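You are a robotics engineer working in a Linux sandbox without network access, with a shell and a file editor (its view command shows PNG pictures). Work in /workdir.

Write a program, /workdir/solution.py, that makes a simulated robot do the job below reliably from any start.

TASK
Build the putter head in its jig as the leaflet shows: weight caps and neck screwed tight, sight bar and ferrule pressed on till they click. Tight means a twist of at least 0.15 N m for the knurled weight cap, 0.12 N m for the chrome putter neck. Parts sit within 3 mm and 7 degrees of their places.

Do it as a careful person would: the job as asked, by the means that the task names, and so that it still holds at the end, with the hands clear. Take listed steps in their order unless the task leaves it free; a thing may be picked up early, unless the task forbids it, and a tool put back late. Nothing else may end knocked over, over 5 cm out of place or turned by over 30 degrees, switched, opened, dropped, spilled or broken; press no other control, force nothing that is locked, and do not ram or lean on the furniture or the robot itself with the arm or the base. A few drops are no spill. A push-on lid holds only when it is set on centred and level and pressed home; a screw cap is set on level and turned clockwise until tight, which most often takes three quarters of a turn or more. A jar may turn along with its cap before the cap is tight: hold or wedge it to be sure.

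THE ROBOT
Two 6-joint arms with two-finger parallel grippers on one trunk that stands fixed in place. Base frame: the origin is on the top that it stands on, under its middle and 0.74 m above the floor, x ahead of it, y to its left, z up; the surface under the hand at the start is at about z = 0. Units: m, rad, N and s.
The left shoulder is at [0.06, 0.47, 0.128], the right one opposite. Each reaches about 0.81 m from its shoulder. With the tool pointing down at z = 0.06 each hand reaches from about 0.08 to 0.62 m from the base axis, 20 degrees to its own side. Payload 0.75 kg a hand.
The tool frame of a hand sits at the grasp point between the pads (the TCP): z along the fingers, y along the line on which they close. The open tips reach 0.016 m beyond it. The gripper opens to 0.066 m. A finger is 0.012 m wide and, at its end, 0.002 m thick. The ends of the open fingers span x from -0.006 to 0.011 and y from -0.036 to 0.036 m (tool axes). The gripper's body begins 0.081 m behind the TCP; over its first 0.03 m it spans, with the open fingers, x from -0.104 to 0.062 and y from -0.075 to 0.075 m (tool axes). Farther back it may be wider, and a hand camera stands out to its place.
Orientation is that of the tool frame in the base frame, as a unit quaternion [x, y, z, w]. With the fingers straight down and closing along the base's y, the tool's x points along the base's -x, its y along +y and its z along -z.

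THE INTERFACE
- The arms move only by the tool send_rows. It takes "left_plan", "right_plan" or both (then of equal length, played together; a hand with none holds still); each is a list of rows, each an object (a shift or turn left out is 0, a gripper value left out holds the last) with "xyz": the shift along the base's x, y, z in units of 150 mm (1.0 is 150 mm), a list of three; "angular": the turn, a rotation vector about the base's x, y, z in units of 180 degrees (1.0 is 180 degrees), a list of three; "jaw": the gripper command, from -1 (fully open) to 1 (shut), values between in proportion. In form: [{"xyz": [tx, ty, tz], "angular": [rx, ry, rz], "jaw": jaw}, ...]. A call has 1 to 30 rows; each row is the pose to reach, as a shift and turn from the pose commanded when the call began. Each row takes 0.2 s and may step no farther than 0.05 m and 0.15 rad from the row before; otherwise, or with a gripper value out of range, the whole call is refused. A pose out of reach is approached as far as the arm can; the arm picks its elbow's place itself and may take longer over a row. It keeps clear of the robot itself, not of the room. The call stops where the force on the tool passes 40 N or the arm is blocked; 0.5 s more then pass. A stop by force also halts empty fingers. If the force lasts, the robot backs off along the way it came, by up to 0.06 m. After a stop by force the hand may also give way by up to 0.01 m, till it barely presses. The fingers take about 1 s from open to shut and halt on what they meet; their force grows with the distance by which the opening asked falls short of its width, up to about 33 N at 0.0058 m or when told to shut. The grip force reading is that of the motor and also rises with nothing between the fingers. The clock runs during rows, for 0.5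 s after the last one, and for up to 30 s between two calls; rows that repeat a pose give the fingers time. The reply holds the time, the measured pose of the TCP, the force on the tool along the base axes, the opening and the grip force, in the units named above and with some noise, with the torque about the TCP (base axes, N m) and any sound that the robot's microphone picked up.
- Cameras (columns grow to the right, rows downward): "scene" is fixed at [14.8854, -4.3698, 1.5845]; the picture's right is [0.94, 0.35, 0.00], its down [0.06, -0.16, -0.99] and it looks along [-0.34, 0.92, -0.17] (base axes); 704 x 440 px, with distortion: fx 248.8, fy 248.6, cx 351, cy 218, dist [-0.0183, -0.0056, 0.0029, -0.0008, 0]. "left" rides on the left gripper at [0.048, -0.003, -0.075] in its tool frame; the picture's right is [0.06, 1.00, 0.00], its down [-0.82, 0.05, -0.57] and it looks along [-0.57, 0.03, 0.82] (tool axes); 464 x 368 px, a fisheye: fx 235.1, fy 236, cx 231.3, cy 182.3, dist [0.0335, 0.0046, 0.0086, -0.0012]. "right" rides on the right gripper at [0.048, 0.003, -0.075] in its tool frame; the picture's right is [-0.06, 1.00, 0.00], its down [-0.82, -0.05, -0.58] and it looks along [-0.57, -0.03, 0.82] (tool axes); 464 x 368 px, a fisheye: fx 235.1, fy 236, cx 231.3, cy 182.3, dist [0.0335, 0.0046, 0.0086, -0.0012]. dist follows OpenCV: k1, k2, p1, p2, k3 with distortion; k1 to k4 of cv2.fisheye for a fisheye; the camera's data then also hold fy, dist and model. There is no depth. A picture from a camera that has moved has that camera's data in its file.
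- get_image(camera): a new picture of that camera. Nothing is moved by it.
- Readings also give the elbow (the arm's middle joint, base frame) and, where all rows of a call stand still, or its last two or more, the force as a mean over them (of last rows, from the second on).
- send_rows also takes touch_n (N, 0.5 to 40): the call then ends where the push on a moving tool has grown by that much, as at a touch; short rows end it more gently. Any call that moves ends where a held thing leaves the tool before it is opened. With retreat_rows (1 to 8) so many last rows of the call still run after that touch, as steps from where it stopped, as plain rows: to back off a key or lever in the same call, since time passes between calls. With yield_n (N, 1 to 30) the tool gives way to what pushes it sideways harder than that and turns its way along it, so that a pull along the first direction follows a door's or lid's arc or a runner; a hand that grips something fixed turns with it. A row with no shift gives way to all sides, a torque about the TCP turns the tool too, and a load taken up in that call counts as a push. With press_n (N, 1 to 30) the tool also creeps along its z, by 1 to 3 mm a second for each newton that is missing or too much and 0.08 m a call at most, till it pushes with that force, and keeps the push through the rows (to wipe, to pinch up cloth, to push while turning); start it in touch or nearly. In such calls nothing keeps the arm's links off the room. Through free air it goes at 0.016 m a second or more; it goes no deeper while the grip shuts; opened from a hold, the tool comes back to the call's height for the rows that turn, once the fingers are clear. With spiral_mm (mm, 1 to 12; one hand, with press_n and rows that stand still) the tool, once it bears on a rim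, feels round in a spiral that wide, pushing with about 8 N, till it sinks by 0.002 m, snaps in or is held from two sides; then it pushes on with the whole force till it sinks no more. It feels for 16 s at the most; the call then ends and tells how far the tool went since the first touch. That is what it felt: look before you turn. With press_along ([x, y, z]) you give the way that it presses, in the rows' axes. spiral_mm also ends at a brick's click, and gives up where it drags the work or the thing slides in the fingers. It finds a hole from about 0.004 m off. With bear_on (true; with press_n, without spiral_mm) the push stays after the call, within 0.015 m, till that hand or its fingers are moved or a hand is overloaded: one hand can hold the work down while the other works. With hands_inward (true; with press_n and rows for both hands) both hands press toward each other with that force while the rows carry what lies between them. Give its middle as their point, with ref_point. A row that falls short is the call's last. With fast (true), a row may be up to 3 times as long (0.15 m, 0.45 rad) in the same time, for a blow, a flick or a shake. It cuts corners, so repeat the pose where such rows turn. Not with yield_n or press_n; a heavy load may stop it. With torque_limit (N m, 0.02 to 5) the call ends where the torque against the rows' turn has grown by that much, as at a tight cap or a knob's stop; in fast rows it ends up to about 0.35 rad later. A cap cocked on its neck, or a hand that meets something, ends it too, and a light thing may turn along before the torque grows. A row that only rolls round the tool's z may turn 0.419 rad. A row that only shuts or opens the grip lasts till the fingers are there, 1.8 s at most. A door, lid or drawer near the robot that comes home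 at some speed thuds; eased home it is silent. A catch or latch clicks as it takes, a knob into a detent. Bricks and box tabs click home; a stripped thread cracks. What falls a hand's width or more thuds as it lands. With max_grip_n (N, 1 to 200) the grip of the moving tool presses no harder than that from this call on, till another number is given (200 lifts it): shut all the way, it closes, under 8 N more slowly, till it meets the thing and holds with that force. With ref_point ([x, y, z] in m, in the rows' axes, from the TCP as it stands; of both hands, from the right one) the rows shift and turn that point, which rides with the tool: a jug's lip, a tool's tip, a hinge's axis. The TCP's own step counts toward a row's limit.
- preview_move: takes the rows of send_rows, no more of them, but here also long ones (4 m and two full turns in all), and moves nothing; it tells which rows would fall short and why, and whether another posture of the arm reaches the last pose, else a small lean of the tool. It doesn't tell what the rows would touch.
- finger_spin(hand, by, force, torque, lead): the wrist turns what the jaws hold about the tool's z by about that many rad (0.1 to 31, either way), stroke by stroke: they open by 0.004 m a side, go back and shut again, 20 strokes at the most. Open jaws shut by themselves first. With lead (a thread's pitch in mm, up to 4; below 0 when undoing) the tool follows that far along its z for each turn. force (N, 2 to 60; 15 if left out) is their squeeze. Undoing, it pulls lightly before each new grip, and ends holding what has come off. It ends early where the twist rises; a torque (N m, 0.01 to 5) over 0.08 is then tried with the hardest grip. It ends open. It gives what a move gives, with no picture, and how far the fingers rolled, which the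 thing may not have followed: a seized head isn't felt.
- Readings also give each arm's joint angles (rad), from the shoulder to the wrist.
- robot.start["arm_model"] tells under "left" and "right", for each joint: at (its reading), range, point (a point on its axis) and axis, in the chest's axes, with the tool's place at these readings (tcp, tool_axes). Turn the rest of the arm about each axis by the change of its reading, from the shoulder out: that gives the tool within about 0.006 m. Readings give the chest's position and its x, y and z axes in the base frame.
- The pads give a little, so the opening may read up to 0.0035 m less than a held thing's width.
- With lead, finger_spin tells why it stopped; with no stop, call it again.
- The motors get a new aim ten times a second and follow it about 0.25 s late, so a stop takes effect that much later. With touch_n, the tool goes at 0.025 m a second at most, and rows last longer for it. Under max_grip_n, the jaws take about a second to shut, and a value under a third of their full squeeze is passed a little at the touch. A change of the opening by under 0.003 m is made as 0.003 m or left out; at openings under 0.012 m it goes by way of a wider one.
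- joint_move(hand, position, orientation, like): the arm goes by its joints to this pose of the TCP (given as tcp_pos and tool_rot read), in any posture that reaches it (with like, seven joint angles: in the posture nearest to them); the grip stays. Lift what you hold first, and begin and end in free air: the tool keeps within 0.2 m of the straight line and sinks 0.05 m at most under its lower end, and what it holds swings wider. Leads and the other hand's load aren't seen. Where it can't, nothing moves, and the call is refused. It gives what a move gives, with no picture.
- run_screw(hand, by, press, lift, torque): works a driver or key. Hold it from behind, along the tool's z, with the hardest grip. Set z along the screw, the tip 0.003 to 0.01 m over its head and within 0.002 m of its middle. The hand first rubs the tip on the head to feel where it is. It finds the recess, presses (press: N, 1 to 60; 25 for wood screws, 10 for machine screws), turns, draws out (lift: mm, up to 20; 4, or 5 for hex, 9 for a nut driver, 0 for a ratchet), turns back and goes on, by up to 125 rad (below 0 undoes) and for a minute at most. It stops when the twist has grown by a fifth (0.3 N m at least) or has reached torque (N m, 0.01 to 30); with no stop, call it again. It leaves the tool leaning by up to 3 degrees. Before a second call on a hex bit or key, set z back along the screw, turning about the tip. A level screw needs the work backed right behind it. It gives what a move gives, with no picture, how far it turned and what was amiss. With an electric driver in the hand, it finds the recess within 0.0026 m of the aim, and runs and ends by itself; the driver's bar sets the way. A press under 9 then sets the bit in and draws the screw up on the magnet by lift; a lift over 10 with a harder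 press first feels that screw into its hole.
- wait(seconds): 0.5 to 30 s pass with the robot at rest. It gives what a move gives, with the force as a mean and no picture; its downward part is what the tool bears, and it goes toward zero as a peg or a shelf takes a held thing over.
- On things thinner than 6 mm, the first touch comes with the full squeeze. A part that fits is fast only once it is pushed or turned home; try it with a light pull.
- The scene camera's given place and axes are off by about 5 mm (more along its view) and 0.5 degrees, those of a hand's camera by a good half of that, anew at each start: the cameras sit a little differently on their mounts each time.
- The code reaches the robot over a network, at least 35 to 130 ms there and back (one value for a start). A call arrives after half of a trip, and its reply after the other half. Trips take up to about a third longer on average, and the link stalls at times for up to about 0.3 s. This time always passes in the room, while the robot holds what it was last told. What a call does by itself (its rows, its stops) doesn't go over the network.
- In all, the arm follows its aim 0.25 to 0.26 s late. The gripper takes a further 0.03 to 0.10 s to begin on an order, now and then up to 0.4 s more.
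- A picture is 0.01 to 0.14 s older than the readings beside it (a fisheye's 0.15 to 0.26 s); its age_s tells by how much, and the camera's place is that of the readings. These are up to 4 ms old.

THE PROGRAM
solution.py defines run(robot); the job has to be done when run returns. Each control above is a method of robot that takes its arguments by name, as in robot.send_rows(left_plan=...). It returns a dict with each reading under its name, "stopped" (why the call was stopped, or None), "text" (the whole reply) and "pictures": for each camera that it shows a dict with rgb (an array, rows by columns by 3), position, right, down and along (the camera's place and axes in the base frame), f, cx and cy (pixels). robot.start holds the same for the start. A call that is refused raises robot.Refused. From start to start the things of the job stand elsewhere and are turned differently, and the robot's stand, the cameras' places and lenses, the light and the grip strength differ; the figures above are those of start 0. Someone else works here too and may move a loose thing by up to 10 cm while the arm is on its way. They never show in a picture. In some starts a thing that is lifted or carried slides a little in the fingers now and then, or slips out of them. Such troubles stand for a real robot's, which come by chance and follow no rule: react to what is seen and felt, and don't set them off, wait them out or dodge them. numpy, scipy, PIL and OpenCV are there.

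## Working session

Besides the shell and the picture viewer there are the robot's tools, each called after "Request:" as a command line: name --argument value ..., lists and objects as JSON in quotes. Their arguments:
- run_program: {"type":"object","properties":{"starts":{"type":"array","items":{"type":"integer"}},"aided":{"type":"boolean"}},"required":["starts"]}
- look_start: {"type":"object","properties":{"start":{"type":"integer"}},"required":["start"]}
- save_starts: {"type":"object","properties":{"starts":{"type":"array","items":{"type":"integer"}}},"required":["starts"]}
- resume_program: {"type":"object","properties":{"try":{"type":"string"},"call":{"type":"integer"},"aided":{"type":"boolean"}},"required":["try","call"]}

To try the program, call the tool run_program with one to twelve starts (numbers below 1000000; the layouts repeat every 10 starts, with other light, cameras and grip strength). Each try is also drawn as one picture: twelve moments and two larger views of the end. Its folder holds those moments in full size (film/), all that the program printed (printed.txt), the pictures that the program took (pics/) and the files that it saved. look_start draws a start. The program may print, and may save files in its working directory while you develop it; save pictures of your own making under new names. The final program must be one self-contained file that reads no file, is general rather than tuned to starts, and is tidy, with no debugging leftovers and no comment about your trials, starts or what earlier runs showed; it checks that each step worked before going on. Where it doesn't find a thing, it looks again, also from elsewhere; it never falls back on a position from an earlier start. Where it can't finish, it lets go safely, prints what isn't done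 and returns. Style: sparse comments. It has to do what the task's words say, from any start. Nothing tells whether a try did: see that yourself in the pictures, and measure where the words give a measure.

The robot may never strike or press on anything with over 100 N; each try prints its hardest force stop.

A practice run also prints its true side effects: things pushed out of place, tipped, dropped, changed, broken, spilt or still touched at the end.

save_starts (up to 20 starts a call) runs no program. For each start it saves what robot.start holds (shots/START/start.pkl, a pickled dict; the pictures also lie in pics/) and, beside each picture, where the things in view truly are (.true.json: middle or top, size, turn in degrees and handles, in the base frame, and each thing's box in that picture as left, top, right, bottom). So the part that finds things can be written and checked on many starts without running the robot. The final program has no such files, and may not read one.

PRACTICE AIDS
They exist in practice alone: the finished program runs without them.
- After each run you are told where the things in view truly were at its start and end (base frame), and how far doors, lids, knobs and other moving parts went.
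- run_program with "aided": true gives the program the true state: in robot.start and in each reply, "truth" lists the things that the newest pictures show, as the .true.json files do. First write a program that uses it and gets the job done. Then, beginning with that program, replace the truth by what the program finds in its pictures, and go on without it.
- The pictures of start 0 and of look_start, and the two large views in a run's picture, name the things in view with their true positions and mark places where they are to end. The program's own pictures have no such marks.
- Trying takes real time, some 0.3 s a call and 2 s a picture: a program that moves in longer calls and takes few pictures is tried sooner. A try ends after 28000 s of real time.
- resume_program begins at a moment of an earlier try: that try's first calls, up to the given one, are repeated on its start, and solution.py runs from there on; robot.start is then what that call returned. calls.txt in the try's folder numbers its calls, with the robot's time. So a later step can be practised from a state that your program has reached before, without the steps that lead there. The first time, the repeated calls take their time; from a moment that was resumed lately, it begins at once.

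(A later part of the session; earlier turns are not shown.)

Request:
run_program --starts '[240,250,260,231,232,233,234,235,236,237,238,239]'

```text
start 240: the program ran to its end; ended at 1324 s after 878 calls; force stops 0; side effects: none; picture: runs/024_start240/film.png
truly, at the start (base frame, m): black putter frame middle [0.368, -0.303, 0.018], turned 102.0 degrees; orange face insert middle [0.379, -0.513, 0.02], turned 65.0 degrees; blue damper block middle [0.355, 0.103, 0.015], turned 65.0 degrees; brass weight ring middle [0.448, 0.02, 0.012], turned 65.0 degrees; red weight ring middle [0.5, 0.128, 0.012], turned 65.0 degrees; brass weight ring middle [0.474, 0.074, 0.012], turned 65.0 degrees; red weight ring middle [0.526, 0.182, 0.012], turned 65.0 degrees; white crown plate middle [0.301, -0.478, 0.02], turned 65.0 degrees; knurled weight cap middle [0.394, 0.045, 0.014], turned 65.0 degrees; knurled weight cap middle [0.42, 0.1, 0.014], turned 65.0 degrees; red sight bar middle [0.4, 0.198, 0.013], turned 155.0 degrees; chrome putter neck middle [0.446, 0.154, 0.039], turned 65.0 degrees; black ferrule middle [0.471, 0.208, 0.016], turned 65.0 degrees; leaflet middle [0.166, -0.152, 0.133], turned 92.0 degrees; wooden peg board middle [0.435, 0.126, 0.008], turned 65.0 degrees; wooden plate rest middle [0.31, -0.482, 0.008], turned 65.0 degrees
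truly, at the end (base frame, m): black putter frame middle [0.365, -0.12, 0.032], turned 90.0 degrees; orange face insert middle [0.41, -0.119, 0.029], turned 90.0 degrees; brass weight ring middle [0.333, -0.159, 0.022], turned 52.0 degrees; red weight ring middle [0.333, -0.159, 0.03], turned 90.0 degrees; brass weight ring middle [0.332, -0.081, 0.022], turned 8.0 degrees; red weight ring middle [0.333, -0.081, 0.03], turned 51.0 degrees; white crown plate middle [0.363, -0.12, 0.038], turned 90.0 degrees; knurled weight cap middle [0.333, -0.081, 0.04], turned 24.0 degrees; knurled weight cap middle [0.333, -0.159, 0.04], turned 26.0 degrees; red sight bar middle [0.354, -0.121, 0.045], turned 91.0 degrees; chrome putter neck middle [0.399, -0.075, 0.071], turned 25.0 degrees; black ferrule middle [0.399, -0.075, 0.09], turned 32.0 degrees; wooden plate rest middle [0.311, -0.482, 0.008], turned 66.0 degrees
frame:26 dampe:37 face :31 brass:39 brass:42 red r:30 red r:31 weigh:158 weigh:169 crown:36 sight:30 neck:206 ferru:37 calls 878 pics 98 cpu 49

start 250: the program ran to its end; ended at 1446 s after 941 calls; force stops 0; side effects: none; picture: runs/024_start250/film.png
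truly, at the start (base frame, m): black putter frame middle [0.368, -0.303, 0.018], turned 102.0 degrees; orange face insert middle [0.379, -0.513, 0.02], turned 65.0 degrees; blue damper block middle [0.355, 0.103, 0.015], turned 65.0 degrees; brass weight ring middle [0.448, 0.02, 0.012], turned 65.0 degrees; red weight ring middle [0.5, 0.128, 0.012], turned 65.0 degrees; brass weight ring middle [0.474, 0.074, 0.012], turned 65.0 degrees; red weight ring middle [0.526, 0.182, 0.012], turned 65.0 degrees; white crown plate middle [0.301, -0.478, 0.02], turned 65.0 degrees; knurled weight cap middle [0.394, 0.045, 0.014], turned 65.0 degrees; knurled weight cap middle [0.42, 0.1, 0.014], turned 65.0 degrees; red sight bar middle [0.4, 0.198, 0.013], turned 155.0 degrees; chrome putter neck middle [0.446, 0.154, 0.039], turned 65.0 degrees; black ferrule middle [0.471, 0.208, 0.016], turned 65.0 degrees; leaflet middle [0.166, -0.152, 0.133], turned 92.0 degrees; wooden peg board middle [0.435, 0.126, 0.008], turned 65.0 degrees
truly, at the end (base frame, m): black putter frame middle [0.365, -0.12, 0.032], turned 90.0 degrees; orange face insert middle [0.41, -0.119, 0.029], turned 90.0 degrees; brass weight ring middle [0.333, -0.159, 0.022], turned 25.0 degrees; red weight ring middle [0.333, -0.158, 0.03], turned 91.0 degrees; brass weight ring middle [0.333, -0.081, 0.022], turned -23.0 degrees; red weight ring middle [0.333, -0.081, 0.03], turned 50.0 degrees; white crown plate middle [0.364, -0.12, 0.038], turned 90.0 degrees; knurled weight cap middle [0.333, -0.081, 0.04], turned 30.0 degrees; knurled weight cap middle [0.333, -0.159, 0.04], turned -12.0 degrees; red sight bar middle [0.354, -0.12, 0.045], turned 89.0 degrees; chrome putter neck middle [0.399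, -0.075, 0.071], turned 25.0 degrees; black ferrule middle [0.399, -0.075, 0.09], turned 32.0 degrees; wooden plate rest middle [0.31, -0.482, 0.008], turned 66.0 degrees
frame:34 dampe:29 face :37 brass:34 brass:25 red r:36 red r:39 weigh:161 weigh:229 crown:45 sight:30 neck:195 ferru:41 calls 941 pics 102 cpu 59

start 260: the program ran to its end; ended at 1353 s after 835 calls; force stops 0; side effects: none; picture: runs/024_start260/film.png
truly, at the start (base frame, m): black putter frame middle [0.368, -0.303, 0.018], turned 102.0 degrees; orange face insert middle [0.379, -0.513, 0.02], turned 65.0 degrees; blue damper block middle [0.355, 0.103, 0.015], turned 65.0 degrees; brass weight ring middle [0.448, 0.02, 0.012], turned 65.0 degrees; red weight ring middle [0.5, 0.128, 0.012], turned 65.0 degrees; brass weight ring middle [0.474, 0.074, 0.012], turned 65.0 degrees; red weight ring middle [0.526, 0.182, 0.012], turned 65.0 degrees; white crown plate middle [0.301, -0.478, 0.02], turned 65.0 degrees; knurled weight cap middle [0.394, 0.045, 0.014], turned 65.0 degrees; knurled weight cap middle [0.42, 0.1, 0.014], turned 65.0 degrees; red sight bar middle [0.4, 0.198, 0.013], turned 155.0 degrees; chrome putter neck middle [0.446, 0.154, 0.039], turned 65.0 degrees; black ferrule middle [0.471, 0.208, 0.016], turned 65.0 degrees; leaflet middle [0.166, -0.152, 0.133], turned 92.0 degrees; wooden peg board middle [0.435, 0.126, 0.008], turned 65.0 degrees
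truly, at the end (base frame, m): black putter frame middle [0.365, -0.12, 0.032], turned 90.0 degrees; orange face insert middle [0.411, -0.119, 0.029], turned 90.0 degrees; brass weight ring middle [0.333, -0.159, 0.022], turned 53.0 degrees; red weight ring middle [0.333, -0.159, 0.03], turned 90.0 degrees; brass weight ring middle [0.333, -0.081, 0.022], turned -23.0 degrees; red weight ring middle [0.333, -0.081, 0.03], turned 54.0 degrees; white crown plate middle [0.365, -0.119, 0.038], turned 90.0 degrees; knurled weight cap middle [0.333, -0.081, 0.04], turned 24.0 degrees; knurled weight cap middle [0.333, -0.159, 0.04], turned 28.0 degrees; red sight bar middle [0.355, -0.119, 0.045], turned 90.0 degrees; chrome putter neck middle [0.399, -0.075, 0.072], turned 23.0 degrees; black ferrule middle [0.399, -0.075, 0.091], turned 23.0 degrees; wooden plate rest middle [0.31, -0.482, 0.008], turned 66.0 degrees
frame:29 dampe:33 face :30 brass:30 brass:24 red r:31 red r:42 weigh:151 weigh:158 crown:53 sight:42 neck:173 ferru:33 calls 835 pics 97 cpu 50

start 231: the program ran to its end; ended at 1266 s after 816 calls; force stops 0; side effects: none; picture: runs/024_start231/film.png
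truly, at the start (base frame, m): black putter frame middle [0.248, 0.048, 0.018], turned -89.0 degrees; orange face insert middle [0.171, 0.206, 0.02], turned -99.0 degrees; blue damper block middle [0.382, -0.369, 0.015], turned -97.0 degrees; brass weight ring middle [0.267, -0.318, 0.012], turned -97.0 degrees; red weight ring middle [0.252, -0.437, 0.012], turned -97.0 degrees; brass weight ring middle [0.26, -0.378, 0.012], turned -97.0 degrees; red weight ring middle [0.244, -0.497, 0.012], turned -97.0 degrees; white crown plate middle [0.255, 0.193, 0.02], turned -99.0 degrees; knurled weight cap middle [0.327, -0.326, 0.014], turned -97.0 degrees; knurled weight cap middle [0.319, -0.386, 0.014], turned -97.0 degrees; red sight bar middle [0.368, -0.473, 0.013], turned -7.0 degrees; chrome putter neck middle [0.312, -0.445, 0.039], turned -97.0 degrees; black ferrule middle [0.304, -0.505, 0.016], turned -97.0 degrees; wooden peg board middle [0.313, -0.415, 0.008], turned -97.0 degrees; wooden plate rest middle [0.245, 0.194, 0.008], turned -99.0 degrees; leaflet middle [0.584, -0.231, 0.133], turned -89.0 degrees
truly, at the end (base frame, m): black putter frame middle [0.285, -0.13, 0.032], turned -90.0 degrees; orange face insert middle [0.24, -0.13, 0.029], turned -90.0 degrees; blue damper block middle [0.251, -0.131, 0.027], turned -90.0 degrees; brass weight ring middle [0.317, -0.091, 0.022], turned -51.0 degrees; red weight ring middle [0.317, -0.091, 0.03], turned -30.0 degrees; brass weight ring middle [0.318, -0.169, 0.022], turned -82.0 degrees; red weight ring middle [0.317, -0.169, 0.03], turned -31.0 degrees; white crown plate middle [0.286, -0.131, 0.038], turned -90.0 degrees; knurled weight cap middle [0.317, -0.169, 0.04], turned -59.0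 degrees; knurled weight cap middle [0.317, -0.091, 0.04], turned -51.0 degrees; red sight bar middle [0.296, -0.131, 0.045], turned -90.0 degrees; chrome putter neck middle [0.252, -0.175, 0.071], turned -36.0 degrees; black ferrule middle [0.252, -0.175, 0.09], turned -30.0 degrees; wooden peg board middle [0.315, -0.416, 0.008], turned -97.0 degrees; wooden plate rest middle [0.246, 0.195, 0.008], turned -99.0 degrees; leaflet middle [0.584, -0.231, 0.133], turned -89.0 degrees
frame:24 dampe:32 face :37 brass:29 brass:29 red r:30 red r:33 weigh:147 weigh:144 crown:63 sight:32 neck:176 ferru:35 calls 816 pics 97 cpu 37

start 232: the program ran to its end; ended at 1236 s after 785 calls; force stops 0; side effects: none; picture: runs/024_start232/film.png
truly, at the start (base frame, m): black putter frame middle [0.178, 0.061, 0.018], turned -97.0 degrees; orange face insert middle [0.115, 0.194, 0.02], turned -63.0 degrees; blue damper block middle [0.334, -0.345, 0.015], turned -77.0 degrees; brass weight ring middle [0.209, -0.339, 0.012], turned -77.0 degrees; red weight ring middle [0.236, -0.455, 0.012], turned -77.0 degrees; brass weight ring middle [0.222, -0.397, 0.012], turned -77.0 degrees; red weight ring middle [0.25, -0.514, 0.012], turned -77.0 degrees; white crown plate middle [0.191, 0.232, 0.02], turned -63.0 degrees; knurled weight cap middle [0.267, -0.325, 0.014], turned -77.0 degrees; knurled weight cap middle [0.281, -0.383, 0.014], turned -77.0 degrees; red sight bar middle [0.357, -0.448, 0.013], turned 13.0 degrees; chrome putter neck middle [0.294, -0.442, 0.039], turned -77.0 degrees; black ferrule middle [0.308, -0.5, 0.016], turned -77.0 degrees; wooden peg board middle [0.285, -0.413, 0.008], turned -77.0 degrees; leaflet middle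 [0.519, -0.218, 0.133], turned -88.0 degrees; wooden plate rest middle [0.182, 0.228, 0.008], turned -63.0 degrees
truly, at the end (base frame, m): black putter frame middle [0.235, -0.13, 0.032], turned -90.0 degrees; orange face insert middle [0.189, -0.13, 0.029], turned -90.0 degrees; blue damper block middle [0.2, -0.13, 0.027], turned -90.0 degrees; red weight ring middle [0.266, -0.092, 0.03], turned -31.0 degrees; red weight ring middle [0.266, -0.169, 0.03], turned -10.0 degrees; white crown plate middle [0.236, -0.131, 0.038], turned -90.0 degrees; knurled weight cap middle [0.267, -0.17, 0.04], turned -70.0 degrees; knurled weight cap middle [0.267, -0.092, 0.04], turned -17.0 degrees; red sight bar middle [0.246, -0.131, 0.045], turned -91.0 degrees; chrome putter neck middle [0.201, -0.175, 0.071], turned -35.0 degrees; black ferrule middle [0.201, -0.175, 0.09], turned -3.0 degrees; wooden peg board middle [0.286, -0.413, 0.008], turned -77.0 degrees; leaflet middle [0.519, -0.218, 0.133], turned -88.0 degrees; wooden plate rest middle [0.182, 0.227, 0.008], turned -64.0 degrees
frame:28 dampe:26 face :34 brass:29 brass:25 red r:25 red r:28 weigh:148 weigh:143 crown:60 sight:29 neck:174 ferru:31 calls 785 pics 97 cpu 39

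start 233: the program ran to its end; ended at 1234 s after 837 calls; force stops 0; side effects: none; picture: runs/024_start233/film.png
truly, at the start (base frame, m): black putter frame middle [0.318, 0.06, 0.018], turned -94.0 degrees; orange face insert middle [0.104, 0.215, 0.02], turned -87.0 degrees; blue damper block middle [0.376, -0.306, 0.015], turned -90.0 degrees; brass weight ring middle [0.256, -0.271, 0.012], turned -90.0 degrees; red weight ring middle [0.257, -0.391, 0.012], turned -90.0 degrees; brass weight ring middle [0.257, -0.331, 0.012], turned -90.0 degrees; red weight ring middle [0.257, -0.451, 0.012], turned -90.0 degrees; white crown plate middle [0.189, 0.22, 0.02], turned -87.0 degrees; knurled weight cap middle [0.316, -0.271, 0.014], turned -90.0 degrees; knurled weight cap middle [0.317, -0.331, 0.014], turned -90.0 degrees; red sight bar middle [0.377, -0.411, 0.013], turned 0.0 degrees; chrome putter neck middle [0.317, -0.391, 0.039], turned -90.0 degrees; black ferrule middle [0.317, -0.451, 0.016], turned -90.0 degrees; wooden peg board middle [0.314, -0.361, 0.008], turned -90.0 degrees; leaflet middle [0.55, -0.131, 0.133], turned -96.0 degrees; wooden plate rest middle [0.179, 0.22, 0.008], turned -87.0 degrees
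truly, at the end (base frame, m): black putter frame middle [0.285, -0.13, 0.032], turned -90.0 degrees; orange face insert middle [0.239, -0.13, 0.029], turned -90.0 degrees; blue damper block middle [0.25, -0.13, 0.027], turned -90.0 degrees; brass weight ring middle [0.317, -0.091, 0.022], turned 179.0 degrees; red weight ring middle [0.317, -0.091, 0.03], turned -53.0 degrees; brass weight ring middle [0.317, -0.17, 0.022], turned -82.0 degrees; red weight ring middle [0.316, -0.17, 0.03], turned -29.0 degrees; white crown plate middle [0.286, -0.13, 0.038], turned -90.0 degrees; knurled weight cap middle [0.317, -0.169, 0.04], turned -63.0 degrees; knurled weight cap middle [0.317, -0.091, 0.04], turned -63.0 degrees; red sight bar middle [0.296, -0.13, 0.045], turned -90.0 degrees; chrome putter neck middle [0.251, -0.175, 0.071], turned -37.0 degrees; black ferrule middle [0.251, -0.175, 0.09], turned -29.0 degrees; wooden peg board middle [0.314, -0.362, 0.008], turned -90.0 degrees; wooden plate rest middle [0.179, 0.22, 0.008], turned -87.0 degrees
frame:28 dampe:28 face :40 brass:30 brass:36 red r:32 red r:34 weigh:140 weigh:136 crown:67 sight:31 neck:199 ferru:31 calls 837 pics 97 cpu 39

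start 234: the program ran to its end; ended at 1194 s after 796 calls; force stops 0; side effects: none; picture: runs/024_start234/film.png
truly, at the start (base frame, m): black putter frame middle [0.303, 0.06, 0.018], turned -89.0 degrees; orange face insert middle [0.122, 0.216, 0.02], turned -89.0 degrees; blue damper block middle [0.309, -0.32, 0.015], turned -88.0 degrees; brass weight ring middle [0.188, -0.289, 0.012], turned -88.0 degrees; red weight ring middle [0.192, -0.409, 0.012], turned -88.0 degrees; brass weight ring middle [0.19, -0.349, 0.012], turned -88.0 degrees; red weight ring middle [0.194, -0.469, 0.012], turned -88.0 degrees; white crown plate middle [0.207, 0.217, 0.02], turned -89.0 degrees; knurled weight cap middle [0.248, -0.287, 0.014], turned -88.0 degrees; knurled weight cap middle [0.25, -0.347, 0.014], turned -88.0 degrees; red sight bar middle [0.313, -0.425, 0.013], turned 2.0 degrees; chrome putter neck middle [0.252, -0.407, 0.039], turned -88.0 degrees; black ferrule middle [0.254, -0.467, 0.016], turned -88.0 degrees; wooden peg board middle [0.248, -0.377, 0.008], turned -88.0 degrees; wooden plate rest middle [0.197, 0.217, 0.008], turned -89.0 degrees
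truly, at the end (base frame, m): black putter frame middle [0.285, -0.13, 0.032], turned -90.0 degrees; orange face insert middle [0.239, -0.13, 0.029], turned -90.0 degrees; blue damper block middle [0.25, -0.131, 0.027], turned -90.0 degrees; brass weight ring middle [0.317, -0.092, 0.022], turned -104.0 degrees; red weight ring middle [0.317, -0.092, 0.03], turned 92.0 degrees; brass weight ring middle [0.316, -0.17, 0.022], turned -82.0 degrees; red weight ring middle [0.316, -0.17, 0.03], turned -30.0 degrees; white crown plate middle [0.286, -0.13, 0.038], turned -90.0 degrees; knurled weight cap middle [0.317, -0.169, 0.04], turned -60.0 degrees; knurled weight cap middle [0.317, -0.091, 0.04], turned -62.0 degrees; red sight bar middle [0.296, -0.13, 0.045], turned -89.0 degrees; chrome putter neck middle [0.251, -0.176, 0.071], turned -36.0 degrees; black ferrule middle [0.251, -0.176, 0.09], turned -30.0 degrees; wooden peg board middle [0.251, -0.375, 0.008], turned -88.0 degrees; wooden plate rest middle [0.197, 0.216, 0.008], turned -89.0 degrees
frame:28 dampe:24 face :32 brass:33 brass:27 red r:29 red r:32 weigh:139 weigh:143 crown:56 sight:31 neck:174 ferru:43 calls 796 pics 99 cpu 41

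start 235: the program ran to its end; ended at 1305 s after 849 calls; force stops 0; side effects: none; picture: runs/024_start235/film.png
truly, at the start (base frame, m): black putter frame middle [0.14, 0.005, 0.018], turned -122.0 degrees; orange face insert middle [0.285, 0.12, 0.02], turned -80.0 degrees; blue damper block middle [0.349, -0.32, 0.015], turned -91.0 degrees; brass weight ring middle [0.229, -0.283, 0.012], turned -91.0 degrees; red weight ring middle [0.228, -0.403, 0.012], turned -91.0 degrees; brass weight ring middle [0.228, -0.343, 0.012], turned -91.0 degrees; red weight ring middle [0.227, -0.463, 0.012], turned -91.0 degrees; white crown plate middle [0.369, 0.135, 0.02], turned -80.0 degrees; knurled weight cap middle [0.289, -0.284, 0.014], turned -91.0 degrees; knurled weight cap middle [0.288, -0.344, 0.014], turned -91.0 degrees; red sight bar middle [0.347, -0.425, 0.013], turned -1.0 degrees; chrome putter neck middle [0.288, -0.404, 0.039], turned -91.0 degrees; black ferrule middle [0.287, -0.464, 0.016], turned -91.0 degrees; wooden peg board middle [0.285, -0.374, 0.008], turned -91.0 degrees; leaflet middle [0.544, -0.203, 0.133], turned -103.0 degrees; wooden plate rest middle [0.359, 0.133, 0.008], turned -80.0 degrees
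truly, at the end (base frame, m): black putter frame middle [0.285, -0.13, 0.032], turned -90.0 degrees; orange face insert middle [0.239, -0.131, 0.029], turned -90.0 degrees; brass weight ring middle [0.316, -0.091, 0.022], turned -99.0 degrees; red weight ring middle [0.316, -0.091, 0.03], turned -53.0 degrees; brass weight ring middle [0.317, -0.17, 0.022], turned -82.0 degrees; red weight ring middle [0.317, -0.169, 0.03], turned -31.0 degrees; white crown plate middle [0.285, -0.13, 0.038], turned -90.0 degrees; knurled weight cap middle [0.317, -0.169, 0.04], turned -55.0 degrees; knurled weight cap middle [0.317, -0.091, 0.04], turned -61.0 degrees; red sight bar middle [0.295, -0.13, 0.045], turned -90.0 degrees; chrome putter neck middle [0.251, -0.176, 0.071], turned -36.0 degrees; black ferrule middle [0.251, -0.176, 0.09], turned -30.0 degrees; wooden peg board middle [0.288, -0.373, 0.008], turned -90.0 degrees; leaflet middle [0.544, -0.203, 0.133], turned -103.0 degrees
frame:30 dampe:40 face :36 brass:27 brass:41 red r:35 red r:25 weigh:151 weigh:146 crown:67 sight:35 neck:177 ferru:34 calls 849 pics 97 cpu 38

start 236: the program ran to its end; ended at 1188 s after 810 calls; force stops 0; side effects: none; picture: runs/024_start236/film.png
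truly, at the start (base frame, m): black putter frame middle [0.166, 0.026, 0.018], turned -75.0 degrees; orange face insert middle [0.138, 0.183, 0.02], turned -81.0 degrees; blue damper block middle [0.367, -0.302, 0.015], turned -84.0 degrees; brass weight ring middle [0.244, -0.28, 0.012], turned -84.0 degrees; red weight ring middle [0.256, -0.399, 0.012], turned -84.0 degrees; brass weight ring middle [0.25, -0.339, 0.012], turned -84.0 degrees; red weight ring middle [0.262, -0.459, 0.012], turned -84.0 degrees; white crown plate middle [0.222, 0.197, 0.02], turned -81.0 degrees; knurled weight cap middle [0.304, -0.274, 0.014], turned -84.0 degrees; knurled weight cap middle [0.31, -0.333, 0.014], turned -84.0 degrees; red sight bar middle [0.378, -0.407, 0.013], turned 6.0 degrees; chrome putter neck middle [0.316, -0.393, 0.039], turned -84.0 degrees; black ferrule middle [0.322, -0.453, 0.016], turned -84.0 degrees; wooden peg board middle [0.31, -0.363, 0.008], turned -84.0 degrees; leaflet middle [0.549, -0.235, 0.133], turned -95.0 degrees; wooden plate rest middle [0.212, 0.195, 0.008], turned -81.0 degrees
truly, at the end (base frame, m): black putter frame middle [0.285, -0.13, 0.032], turned -90.0 degrees; orange face insert middle [0.239, -0.13, 0.029], turned -90.0 degrees; blue damper block middle [0.251, -0.13, 0.027], turned -90.0 degrees; brass weight ring middle [0.317, -0.091, 0.022], turned -51.0 degrees; red weight ring middle [0.317, -0.091, 0.03], turned -30.0 degrees; brass weight ring middle [0.317, -0.169, 0.022], turned -83.0 degrees; red weight ring middle [0.317, -0.17, 0.03], turned -30.0 degrees; white crown plate middle [0.286, -0.131, 0.038], turned -90.0 degrees; knurled weight cap middle [0.317, -0.17, 0.04], turned -53.0 degrees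; knurled weight cap middle [0.317, -0.092, 0.04], turned -56.0 degrees; red sight bar middle [0.296, -0.131, 0.045], turned -90.0 degrees; chrome putter neck middle [0.251, -0.175, 0.071], turned -35.0 degrees; black ferrule middle [0.251, -0.175, 0.09], turned -29.0 degrees; wooden peg board middle [0.312, -0.364, 0.008], turned -84.0 degrees; leaflet middle [0.549, -0.235, 0.133], turned -95.0 degrees; wooden plate rest middle [0.213, 0.195, 0.008], turned -80.0 degrees
frame:34 dampe:40 face :29 brass:30 brass:26 red r:25 red r:25 weigh:139 weigh:162 crown:58 sight:34 neck:173 ferru:30 calls 810 pics 97 cpu 38

start 237: the program ran to its end; ended at 1360 s after 872 calls; force stops 0; side effects: none; picture: runs/024_start237/film.png
truly, at the start (base frame, m): black putter frame middle [0.29, 0.063, 0.018], turned -89.0 degrees; orange face insert middle [0.147, 0.223, 0.02], turned -92.0 degrees; blue damper block middle [0.382, -0.306, 0.015], turned -76.0 degrees; brass weight ring middle [0.257, -0.3, 0.012], turned -76.0 degrees; red weight ring middle [0.285, -0.417, 0.012], turned -76.0 degrees; brass weight ring middle [0.271, -0.358, 0.012], turned -76.0 degrees; red weight ring middle [0.299, -0.475, 0.012], turned -76.0 degrees; white crown plate middle [0.232, 0.219, 0.02], turned -92.0 degrees; knurled weight cap middle [0.315, -0.286, 0.014], turned -76.0 degrees; knurled weight cap middle [0.329, -0.344, 0.014], turned -76.0 degrees; red sight bar middle [0.406, -0.408, 0.013], turned 14.0 degrees; chrome putter neck middle [0.343, -0.403, 0.039], turned -76.0 degrees; black ferrule middle [0.357, -0.461, 0.016], turned -76.0 degrees; wooden peg board middle [0.334, -0.374, 0.008], turned -76.0 degrees; wooden plate rest middle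 [0.222, 0.219, 0.008], turned -92.0 degrees; leaflet middle [0.565, -0.168, 0.133], turned -91.0 degrees
truly, at the end (base frame, m): black putter frame middle [0.285, -0.13, 0.032], turned -90.0 degrees; orange face insert middle [0.239, -0.13, 0.029], turned -90.0 degrees; blue damper block middle [0.25, -0.13, 0.027], turned -90.0 degrees; red weight ring middle [0.317, -0.092, 0.03], turned -30.0 degrees; brass weight ring middle [0.317, -0.169, 0.022], turned -84.0 degrees; red weight ring middle [0.317, -0.169, 0.03], turned -29.0 degrees; white crown plate middle [0.286, -0.13, 0.038], turned -90.0 degrees; knurled weight cap middle [0.317, -0.169, 0.04], turned -65.0 degrees; knurled weight cap middle [0.317, -0.091, 0.04], turned -31.0 degrees; red sight bar middle [0.296, -0.13, 0.045], turned -91.0 degrees; chrome putter neck middle [0.251, -0.175, 0.071], turned -34.0 degrees; black ferrule middle [0.251, -0.175, 0.09], turned -63.0 degrees; wooden peg board middle [0.334, -0.374, 0.008], turned -76.0 degrees; wooden plate rest middle [0.222, 0.219, 0.008], turned -92.0 degrees
frame:29 dampe:27 face :37 brass:56 brass:38 red r:35 red r:28 weigh:152 weigh:145 crown:69 sight:28 neck:186 ferru:37 calls 872 pics 102 cpu 42

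start 238: the program ran to its end; ended at 1275 s after 817 calls; force stops 0; side effects: none; picture: runs/024_start238/film.png
truly, at the start (base frame, m): black putter frame middle [0.305, 0.06, 0.018], turned -85.0 degrees; orange face insert middle [0.137, 0.249, 0.02], turned -103.0 degrees; blue damper block middle [0.327, -0.313, 0.015], turned -73.0 degrees; brass weight ring middle [0.202, -0.315, 0.012], turned -73.0 degrees; red weight ring middle [0.237, -0.43, 0.012], turned -73.0 degrees; brass weight ring middle [0.22, -0.372, 0.012], turned -73.0 degrees; red weight ring middle [0.255, -0.487, 0.012], turned -73.0 degrees; white crown plate middle [0.22, 0.23, 0.02], turned -103.0 degrees; knurled weight cap middle [0.26, -0.297, 0.014], turned -73.0 degrees; knurled weight cap middle [0.277, -0.355, 0.014], turned -73.0 degrees; red sight bar middle [0.358, -0.414, 0.013], turned 17.0 degrees; chrome putter neck middle [0.295, -0.412, 0.039], turned -73.0 degrees; black ferrule middle [0.312, -0.47, 0.016], turned -73.0 degrees; wooden peg board middle [0.284, -0.384, 0.008], turned -73.0 degrees; wooden plate rest middle [0.21, 0.232, 0.008], turned -103.0 degrees; leaflet middle [0.548, -0.195, 0.133], turned -89.0 degrees
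truly, at the end (base frame, m): black putter frame middle [0.285, -0.13, 0.032], turned -90.0 degrees; orange face insert middle [0.239, -0.13, 0.029], turned -90.0 degrees; blue damper block middle [0.25, -0.13, 0.027], turned -90.0 degrees; brass weight ring middle [0.316, -0.092, 0.022], turned -55.0 degrees; red weight ring middle [0.316, -0.091, 0.03], turned -35.0 degrees; brass weight ring middle [0.316, -0.169, 0.022], turned -59.0 degrees; red weight ring middle [0.317, -0.169, 0.03], turned -8.0 degrees; white crown plate middle [0.285, -0.131, 0.038], turned -90.0 degrees; knurled weight cap middle [0.317, -0.169, 0.04], turned -61.0 degrees; knurled weight cap middle [0.317, -0.091, 0.04], turned -34.0 degrees; red sight bar middle [0.295, -0.131, 0.045], turned -90.0 degrees; chrome putter neck middle [0.25, -0.175, 0.071], turned -37.0 degrees; black ferrule middle [0.25, -0.175, 0.09], turned -6.0 degrees; wooden peg board middle [0.283, -0.384, 0.008], turned -73.0 degrees; wooden plate rest middle [0.21, 0.232, 0.008], turned -103.0 degrees; leaflet middle [0.548, -0.195, 0.133], turned -89.0 degrees
frame:27 dampe:29 face :32 brass:32 brass:23 red r:33 red r:25 weigh:148 weigh:152 crown:69 sight:40 neck:167 ferru:35 calls 817 pics 97 cpu 38

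start 239: the program ran to its end; ended at 1668 s after 996 calls; force stops 0; side effects: none; picture: runs/024_start239/film.png
truly, at the start (base frame, m): black putter frame middle [0.157, 0.023, 0.018], turned -73.0 degrees; orange face insert middle [0.329, 0.079, 0.02], turned -54.0 degrees; blue damper block middle [0.331, -0.345, 0.015], turned -95.0 degrees; brass weight ring middle [0.215, -0.299, 0.012], turned -95.0 degrees; red weight ring middle [0.204, -0.418, 0.012], turned -95.0 degrees; brass weight ring middle [0.21, -0.358, 0.012], turned -95.0 degrees; red weight ring middle [0.199, -0.478, 0.012], turned -95.0 degrees; white crown plate middle [0.397, 0.129, 0.02], turned -54.0 degrees; knurled weight cap middle [0.275, -0.304, 0.014], turned -95.0 degrees; knurled weight cap middle [0.269, -0.364, 0.014], turned -95.0 degrees; red sight bar middle [0.322, -0.449, 0.013], turned -5.0 degrees; chrome putter neck middle [0.264, -0.424, 0.039], turned -95.0 degrees; black ferrule middle [0.258, -0.483, 0.016], turned -95.0 degrees; wooden peg board middle [0.264, -0.394, 0.008], turned -95.0 degrees; leaflet middle [0.535, -0.234, 0.133], turned -97.0 degrees; wooden plate rest middle [0.389, 0.123, 0.008], turned -54.0 degrees
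truly, at the end (base frame, m): black putter frame middle [0.25, -0.147, 0.037], turned -89.0 degrees; orange face insert middle [0.204, -0.148, 0.036], turned -89.0 degrees; brass weight ring middle [0.28, -0.109, 0.024], turned -98.0 degrees; red weight ring middle [0.281, -0.109, 0.032], turned -50.0 degrees; brass weight ring middle [0.282, -0.186, 0.03], turned -127.0 degrees; red weight ring middle [0.282, -0.186, 0.038], turned -30.0 degrees; white crown plate middle [0.251, -0.147, 0.044], turned -89.0 degrees; knurled weight cap middle [0.282, -0.185, 0.048], turned -95.0 degrees; knurled weight cap middle [0.281, -0.107, 0.042], turned -67.0 degrees; red sight bar middle [0.261, -0.147, 0.051], turned -89.0 degrees; chrome putter neck middle [0.217, -0.189, 0.082], turned -29.0 degrees; black ferrule middle [0.218, -0.188, 0.1], turned -24.0 degrees; wooden peg board middle [0.265, -0.393, 0.008], turned -95.0 degrees; leaflet middle [0.535, -0.234, 0.133], turned -97.0 degrees
Not finished: the ferrule is nowhere to be seen. Not fitted: ferrule.
frame:30 dampe:27 face :33 brass:26 brass:27 red r:34 red r:26 weigh:142 weigh:155 crown:42 sight:28 neck:170 ferru:FAILED calls 996 pics 162 cpu 167
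```

```bash
cd /workdir && python3 tools/stats.py 24 | tail -12; awk '/STEP 11/,0' runs/024_start239/notes.txt | grep -v "rank\|route\| twist" | awk '/TIGHT/,0' | cut -c1-200 | head -64
```

```text
neck         locate 0.56/0.57/0.61 0.58/0.59/0.60 0.55/0.58/0.61 hold 0.41/0.44/0.59 swing max 6.9 probes [ 0 10  0  2]
ferrule      locate 0.70/0.72/0.80 0.66/0.69/0.74 0.66/0.68/0.71 hold 0.47/0.51/0.65 swing max 0.1 probes [ 0 11]
rolled back z [ 4.85   7.08   8.395 12.49 ]
weight cap tight [0.23  0.243 0.29  0.35 ]
neck tight [0.24  0.261 0.3   0.36 ]
1 24_start234 crown plate Lost('the crown plate slipped out of the fingers')
1 24_start237 brass ring Lost('the brass ring slipped out of the fingers')
2 24_start239 ferrule Failed("the ferrule isn't home")
2 24_start239 ferrule Lost('the ferrule slipped out of the fingers')
1 24_start239 ferrule Failed('the right arm was stopped')
3 24_start239 ferrule Failed('the ferrule is nowhere to be seen')
1 24_start250 weight cap Lost("the fingers don't get round the weight cap")
#739 TIGHT 0.30 0.11 88 [-0.05  0.13  0.25] 0
#744 orient right jig 0.59 [0.45 -0.45 -0.15 | -0.01 0.14 0.08] global [0.89 -0.49 -0.11 | -0.05 0.11 0.18]
#744  frame 0.61 (0.2 5.1 14.0 y-0.2 t0.0)
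#744 PROUD neck 0.64 [-0.57 -0.40 -0.26 | 0.11 -0.01 -0.01]
#744 === STEP 12 ferrule
#744 plan ferrule (0, 0) right lean 0 w 14.00 True (260.3 -483.2 29.1 y-5.7 t0.0) (253.8 -173.1 103.4 y59.4 t0.0)
#747 orient right peg board 0.83 [-0.90 0.08 -0.22 | 0.04 0.09 -0.14] global [-0.90 0.08 -0.22 | 0.04 0.09 -0.14]
#747 locate ferrule 0.80 [-0.32 0.14 -0.00 | 0.00 -0.00 -0.03]
#749 orient right peg board 0.86 [-0.20 0.13 0.44 | -0.00 0.13 0.05] global [-1.08 0.21 0.23 | 0.04 0.22 -0.08]
#749 locate ferrule 0.72 [-0.03 -0.04 -0.00 | 0.00 -0.00 0.08]
#751  steer 0 0 [0.33 0.2  0.  ] 0.34 [ 0.07 -0.31  0.43]
#752 shut 12.30 [1.2 0.4 6.1]
#753 orient right peg board 0.81 [-0.27 0.16 -0.25 | 0.02 0.09 -0.04] global [-1.35 0.36 -0.01 | 0.06 0.31 -0.12]
#753 locate ferrule 0.68 [-0.05 -0.03 -0.00 | 0.00 0.00 -0.08]
#753  in hand vs plan [-0.44 -0.08 -0.15 | 0.02 -0.23 0.04]
#757 orient right jig 0.66 [0.66 -0.39 -0.68 | 0.18 -0.18 -0.06] global [0.66 -0.39 -0.68 | 0.18 -0.18 -0.06]
#757  frame 0.63 (-0.0 5.1 14.0 y-0.3 t0.0)
#757 hold ferrule 0.55 [0.00 -0.08 0.15 | -0.00 -0.01 -0.00] 12.30
#759 orient right jig 0.67 [-0.29 0.26 0.44 | -0.16 -0.05 0.12] global [0.38 -0.08 -0.24 | 0.02 -0.22 0.07]
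#759  frame 0.60 (0.0 5.2 14.0 y-0.3 t0.0)
#759 hold ferrule 0.61 [-0.00 -0.07 -0.09 | -0.00 -0.01 0.00] 12.30
#761 orient right jig 0.67 [0.33 0.40 0.83 | 0.05 0.01 -0.05] global [0.72 0.32 0.60 | 0.07 -0.21 0.02]
#761  frame 0.61 (0.0 5.2 14.0 y-0.4 t0.0)
#761 hold ferrule 0.54 [-0.00 -0.01 -0.06 | 0.00 -0.00 0.00] 12.30
#767  steer 6 0 [ 0.12  0.31 -0.  ] 0.62 [ 0.54  0.02 -0.19]
#768 PROBE ferrule [0.00 0.00 0.00 | 0.00 0.00 0.00] -> [0.07 0.83 -3.42 | -0.84 0.31 0.15] [-0.5 -1.9  0.7]
#769 descended ferrule 1.02 [0.5 1.  8.7]
#770  push 14 1.13 [ 0.4 -1.6 10.3] 12.30
#771  push 20 0.88 [ 1.2  0.4 18. ] 12.30
#772  push 26 0.75 [ 0.2  0.4 21.8] 12.30
#773 REPLY send_rows None | heard: snap
#777 orient right jig 0.65 [-0.19 -0.49 -0.93 | 0.10 0.13 -0.07] global [0.50 -0.17 -0.33 | 0.17 -0.08 -0.05]
#777  frame 0.59 (-0.0 5.3 14.0 y-0.4 t0.0)
#782  steer 4 0 [-0.11 -0.66 -0.  ] 0.60 [-0.03 -0.06 -0.06]
#783 tamp [0.08 0.42 0.38 | 0.24 -0.09 0.05] [0.  2.6 9.8]
#784  push 12 0.38 [-0.2 -2.1 10.2] 8.80
#785  push 19 0.38 [ 0.5  1.1 18.8] 8.80
#786  push 26 0.27 [ 0.2  1.  25.4] 8.80
#787  push 33 0.29 [-0.1  1.5 34.2] 8.80
#791 orient right jig 0.66 [-0.19 -0.01 0.05 | -0.01 -0.08 0.09] global [0.27 -0.23 -0.27 | 0.16 -0.16 0.03]
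#791  frame 0.61 (-0.0 5.3 14.0 y-0.4 t0.0)
#791 PROUD ferrule 0.53 [-0.11 -0.11 0.65 | 0.01 -0.02 -0.00]
#791 TROUBLE ferrule Failed("the ferrule isn't home")
#793 plan ferrule (0, 0) right lean 0 w 14.00 False (253.7 -172.7 104.1 y59.2 t0.0) (220.0 22.7 21.1 y90.0 t0.0)
#795 locate ferrule 0.60 [-0.14 -0.26 -0.00 | 0.00 -0.00 -0.02]
#797 locate ferrule 0.57 [0.44 -0.05 0.00 | 0.00 -0.00 0.02]
#799  steer 0 0 [-0.04 -0.13  0.  ] -0.36 [-0.15 -0.03  0.03]
#800 shut 12.30 [1.1 1.2 5.2]
#801 locate ferrule 0.62 [0.02 0.13 -0.00 | -0.00 -0.00 -0.07]
#801  in hand vs plan [0.02 -0.12 -0.50 | 0.00 0.04 0.07]
#804 REPLY send_rows stopped in row 6 (right hand): the held thing left the tool; the commanded pose is now the measured one | stopped in row 6 (right hand): the held thing left the tool; the commande
#804 TROUBLE ferrule Lost('the ferrule slipped out of the fingers')
#809 orient right jig 0.69 [-0.33 0.99 -0.92 | -0.33 -0.27 -0.26] global [-0.33 0.99 -0.92 | -0.33 -0.27 -0.26]
#812 orient right jig 0.68 [1.48 1.23 -0.50 | -0.83 0.16 0.14] global [1.03 2.30 -1.35 | -1.16 -0.11 -0.11]
#816 orient right jig 0.67 [-0.83 0.48 -0.62 | -0.07 -0.52 -0.06] global [0.09 3.33 -1.82 | -1.21 -0.62 -0.17]
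#819 orient right jig 0.57 [-0.21 -0.00 0.51 | 0.02 -0.07 0.11] global [-0.21 -0.00 0.51 | 0.02 -0.07 0.11]
#819 find ferrule 0.36 (0, 0) (252.4 -175.3 82.3 y148.9 t0.0)
#821 orient right jig 0.74 [-0.36 0.21 -0.55 | 0.11 -0.01 0.11] global [-0.36 0.21 -0.55 | 0.11 -0.01 0.11]
#823 orient right jig 0.68 [-0.09 0.43 0.55 | -0.14 -0.23 -0.13] global [-0.09 0.43 0.55 | -0.14 -0.23 -0.13]
#826 orient right jig 0.60 [1.48 0.63 0.65 | -0.60 0.15 -0.14] global [1.48 0.63 0.65 | -0.60 0.15 -0.14]
#826 find ferrule 0.51 (0, 0) (252.5 -175.1 82.3 y150.4 t0.0)
#827 REPLY send_rows stopped in row 12 (right hand): the held thing left the tool; the commanded pose is now the measured one | stopped in row 12 (right hand): the held thing left the tool; the comman
#827 TROUBLE ferrule Failed('the right arm was stopped')
#831 orient right jig 0.39 [-0.50 -0.14 -0.04 | 0.14 -0.02 0.18] global [1.04 0.90 0.62 | -0.46 0.13 0.04]
```

```bash
cd /workdir && awk '/STEP 11/,0' runs/024_start260/notes.txt | grep -v "rank\|route" | grep -B14 -A8 "TIGHT" | cut -c1-200;  grep "PROUD\|heard" runs/024_start260/notes.txt | tail -7 | cut -c1-150
```

```text
#772  twist 0.45 0.02 [0.01 0.17 0.13] h 4.59 2.32 [0.6 0.6 2.1] 14.80
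#773  twist 0.74 -0.02 [-0.03  0.17  0.09] h 4.52 2.39 [-0.1 -0.3  3.7] 14.80
#774  twist 1.05 -0.03 [0.08 0.11 0.08] h 4.49 2.27 [-0.1 -1.4  2.3] 14.80
#775  twist 1.35 0.01 [-0.01  0.13  0.12] h 4.44 2.23 [-0.8 -0.7  3.2] 14.80
#776  twist 1.65 0.02 [0.09 0.1  0.13] h 4.42 1.97 [-1.  -2.3  1.9] 14.80
#777  twist 1.95 -0.01 [0.17 0.05 0.1 ] h 4.46 1.87 [-2.9 -3.1  0.3] 14.80
#778  twist 2.25 -0.03 [0.13 0.1  0.08] h 4.34 1.56 [-0.9 -1.2  2.2] 14.80
#779  twist 2.55 -0.02 [0.06 0.11 0.09] h 4.43 1.42 [-0.2 -1.8  0.4] 14.80
#780  twist 2.69 0.01 [0.1  0.2  0.12] h 4.37 1.32 [ 0.  -1.5  0.8] 14.80
#784  steer 2 2 [0.45 0.49 0.  ] 0.11 [ 0.03 -0.03  0.  ]
#786  rolled back [-0.72 -1.75  9.11] [-4.2 -5.7 -2. ] [ 0.02 -0.07 -0.1 ]
#790  steer 4 4 [ 0.5   0.48 -0.  ] -2.96 [ 0.03  0.05 -0.19]
#791 shut 14.80 [7.4 8.8 0. ]
#793  twist -2.26 0.24 [ 0.04 -0.01  0.35] h 1.29 2.69 [3.4 2.1 7.6] 15.20
#795 TIGHT 0.24 0.11 67 [ 0.02 -0.09  0.23] 0
#800 orient right jig 0.57 [1.12 0.66 -0.71 | -0.31 0.76 0.06] global [1.36 0.47 -1.31 | -0.41 0.91 0.01]
#800  frame 0.55 (0.4 5.1 14.0 y-0.4 t0.0)
#800 PROUD neck 0.63 [-0.21 0.38 -0.31 | 0.03 -0.05 -0.01]
#800 === STEP 12 ferrule
#800 plan ferrule (0, 0) left lean 28 w 14.00 True (468.9 213.2 30.9 y-24.8 t28.0) (401.9 -68.9 105.2 y-59.9 t28.0)
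#805 orient left peg board 0.92 [-1.18 2.08 -0.78 | -0.01 0.14 0.21] global [-1.18 2.08 -0.78 | -0.01 0.14 0.21]
#805 locate ferrule 0.70 [0.09 -0.12 -0.00 | -0.00 -0.00 0.01]
#807 orient left peg board 0.90 [-0.25 -0.03 -0.27 | 0.05 -0.06 0.04] global [-1.38 1.95 -1.01 | 0.04 0.07 0.24]
#532 PROUD weight cap 0.61 [-0.20 0.20 -0.18 | -0.02 -0.00 0.00]
#585 PROUD crown plate 0.83 [0.05 0.09 0.65 | 0.19 -0.12 -0.15]
#622 REPLY send_rows None | heard: snap
#627 PROUD sight bar 0.90 [-0.24 0.16 -0.11 | 0.07 -0.01 0.07]
#800 PROUD neck 0.63 [-0.21 0.38 -0.31 | 0.03 -0.05 -0.01]
#828 REPLY send_rows None | heard: snap
#833 PROUD ferrule 0.65 [-0.58 0.66 1.39 | -0.02 -0.01 0.00]
```

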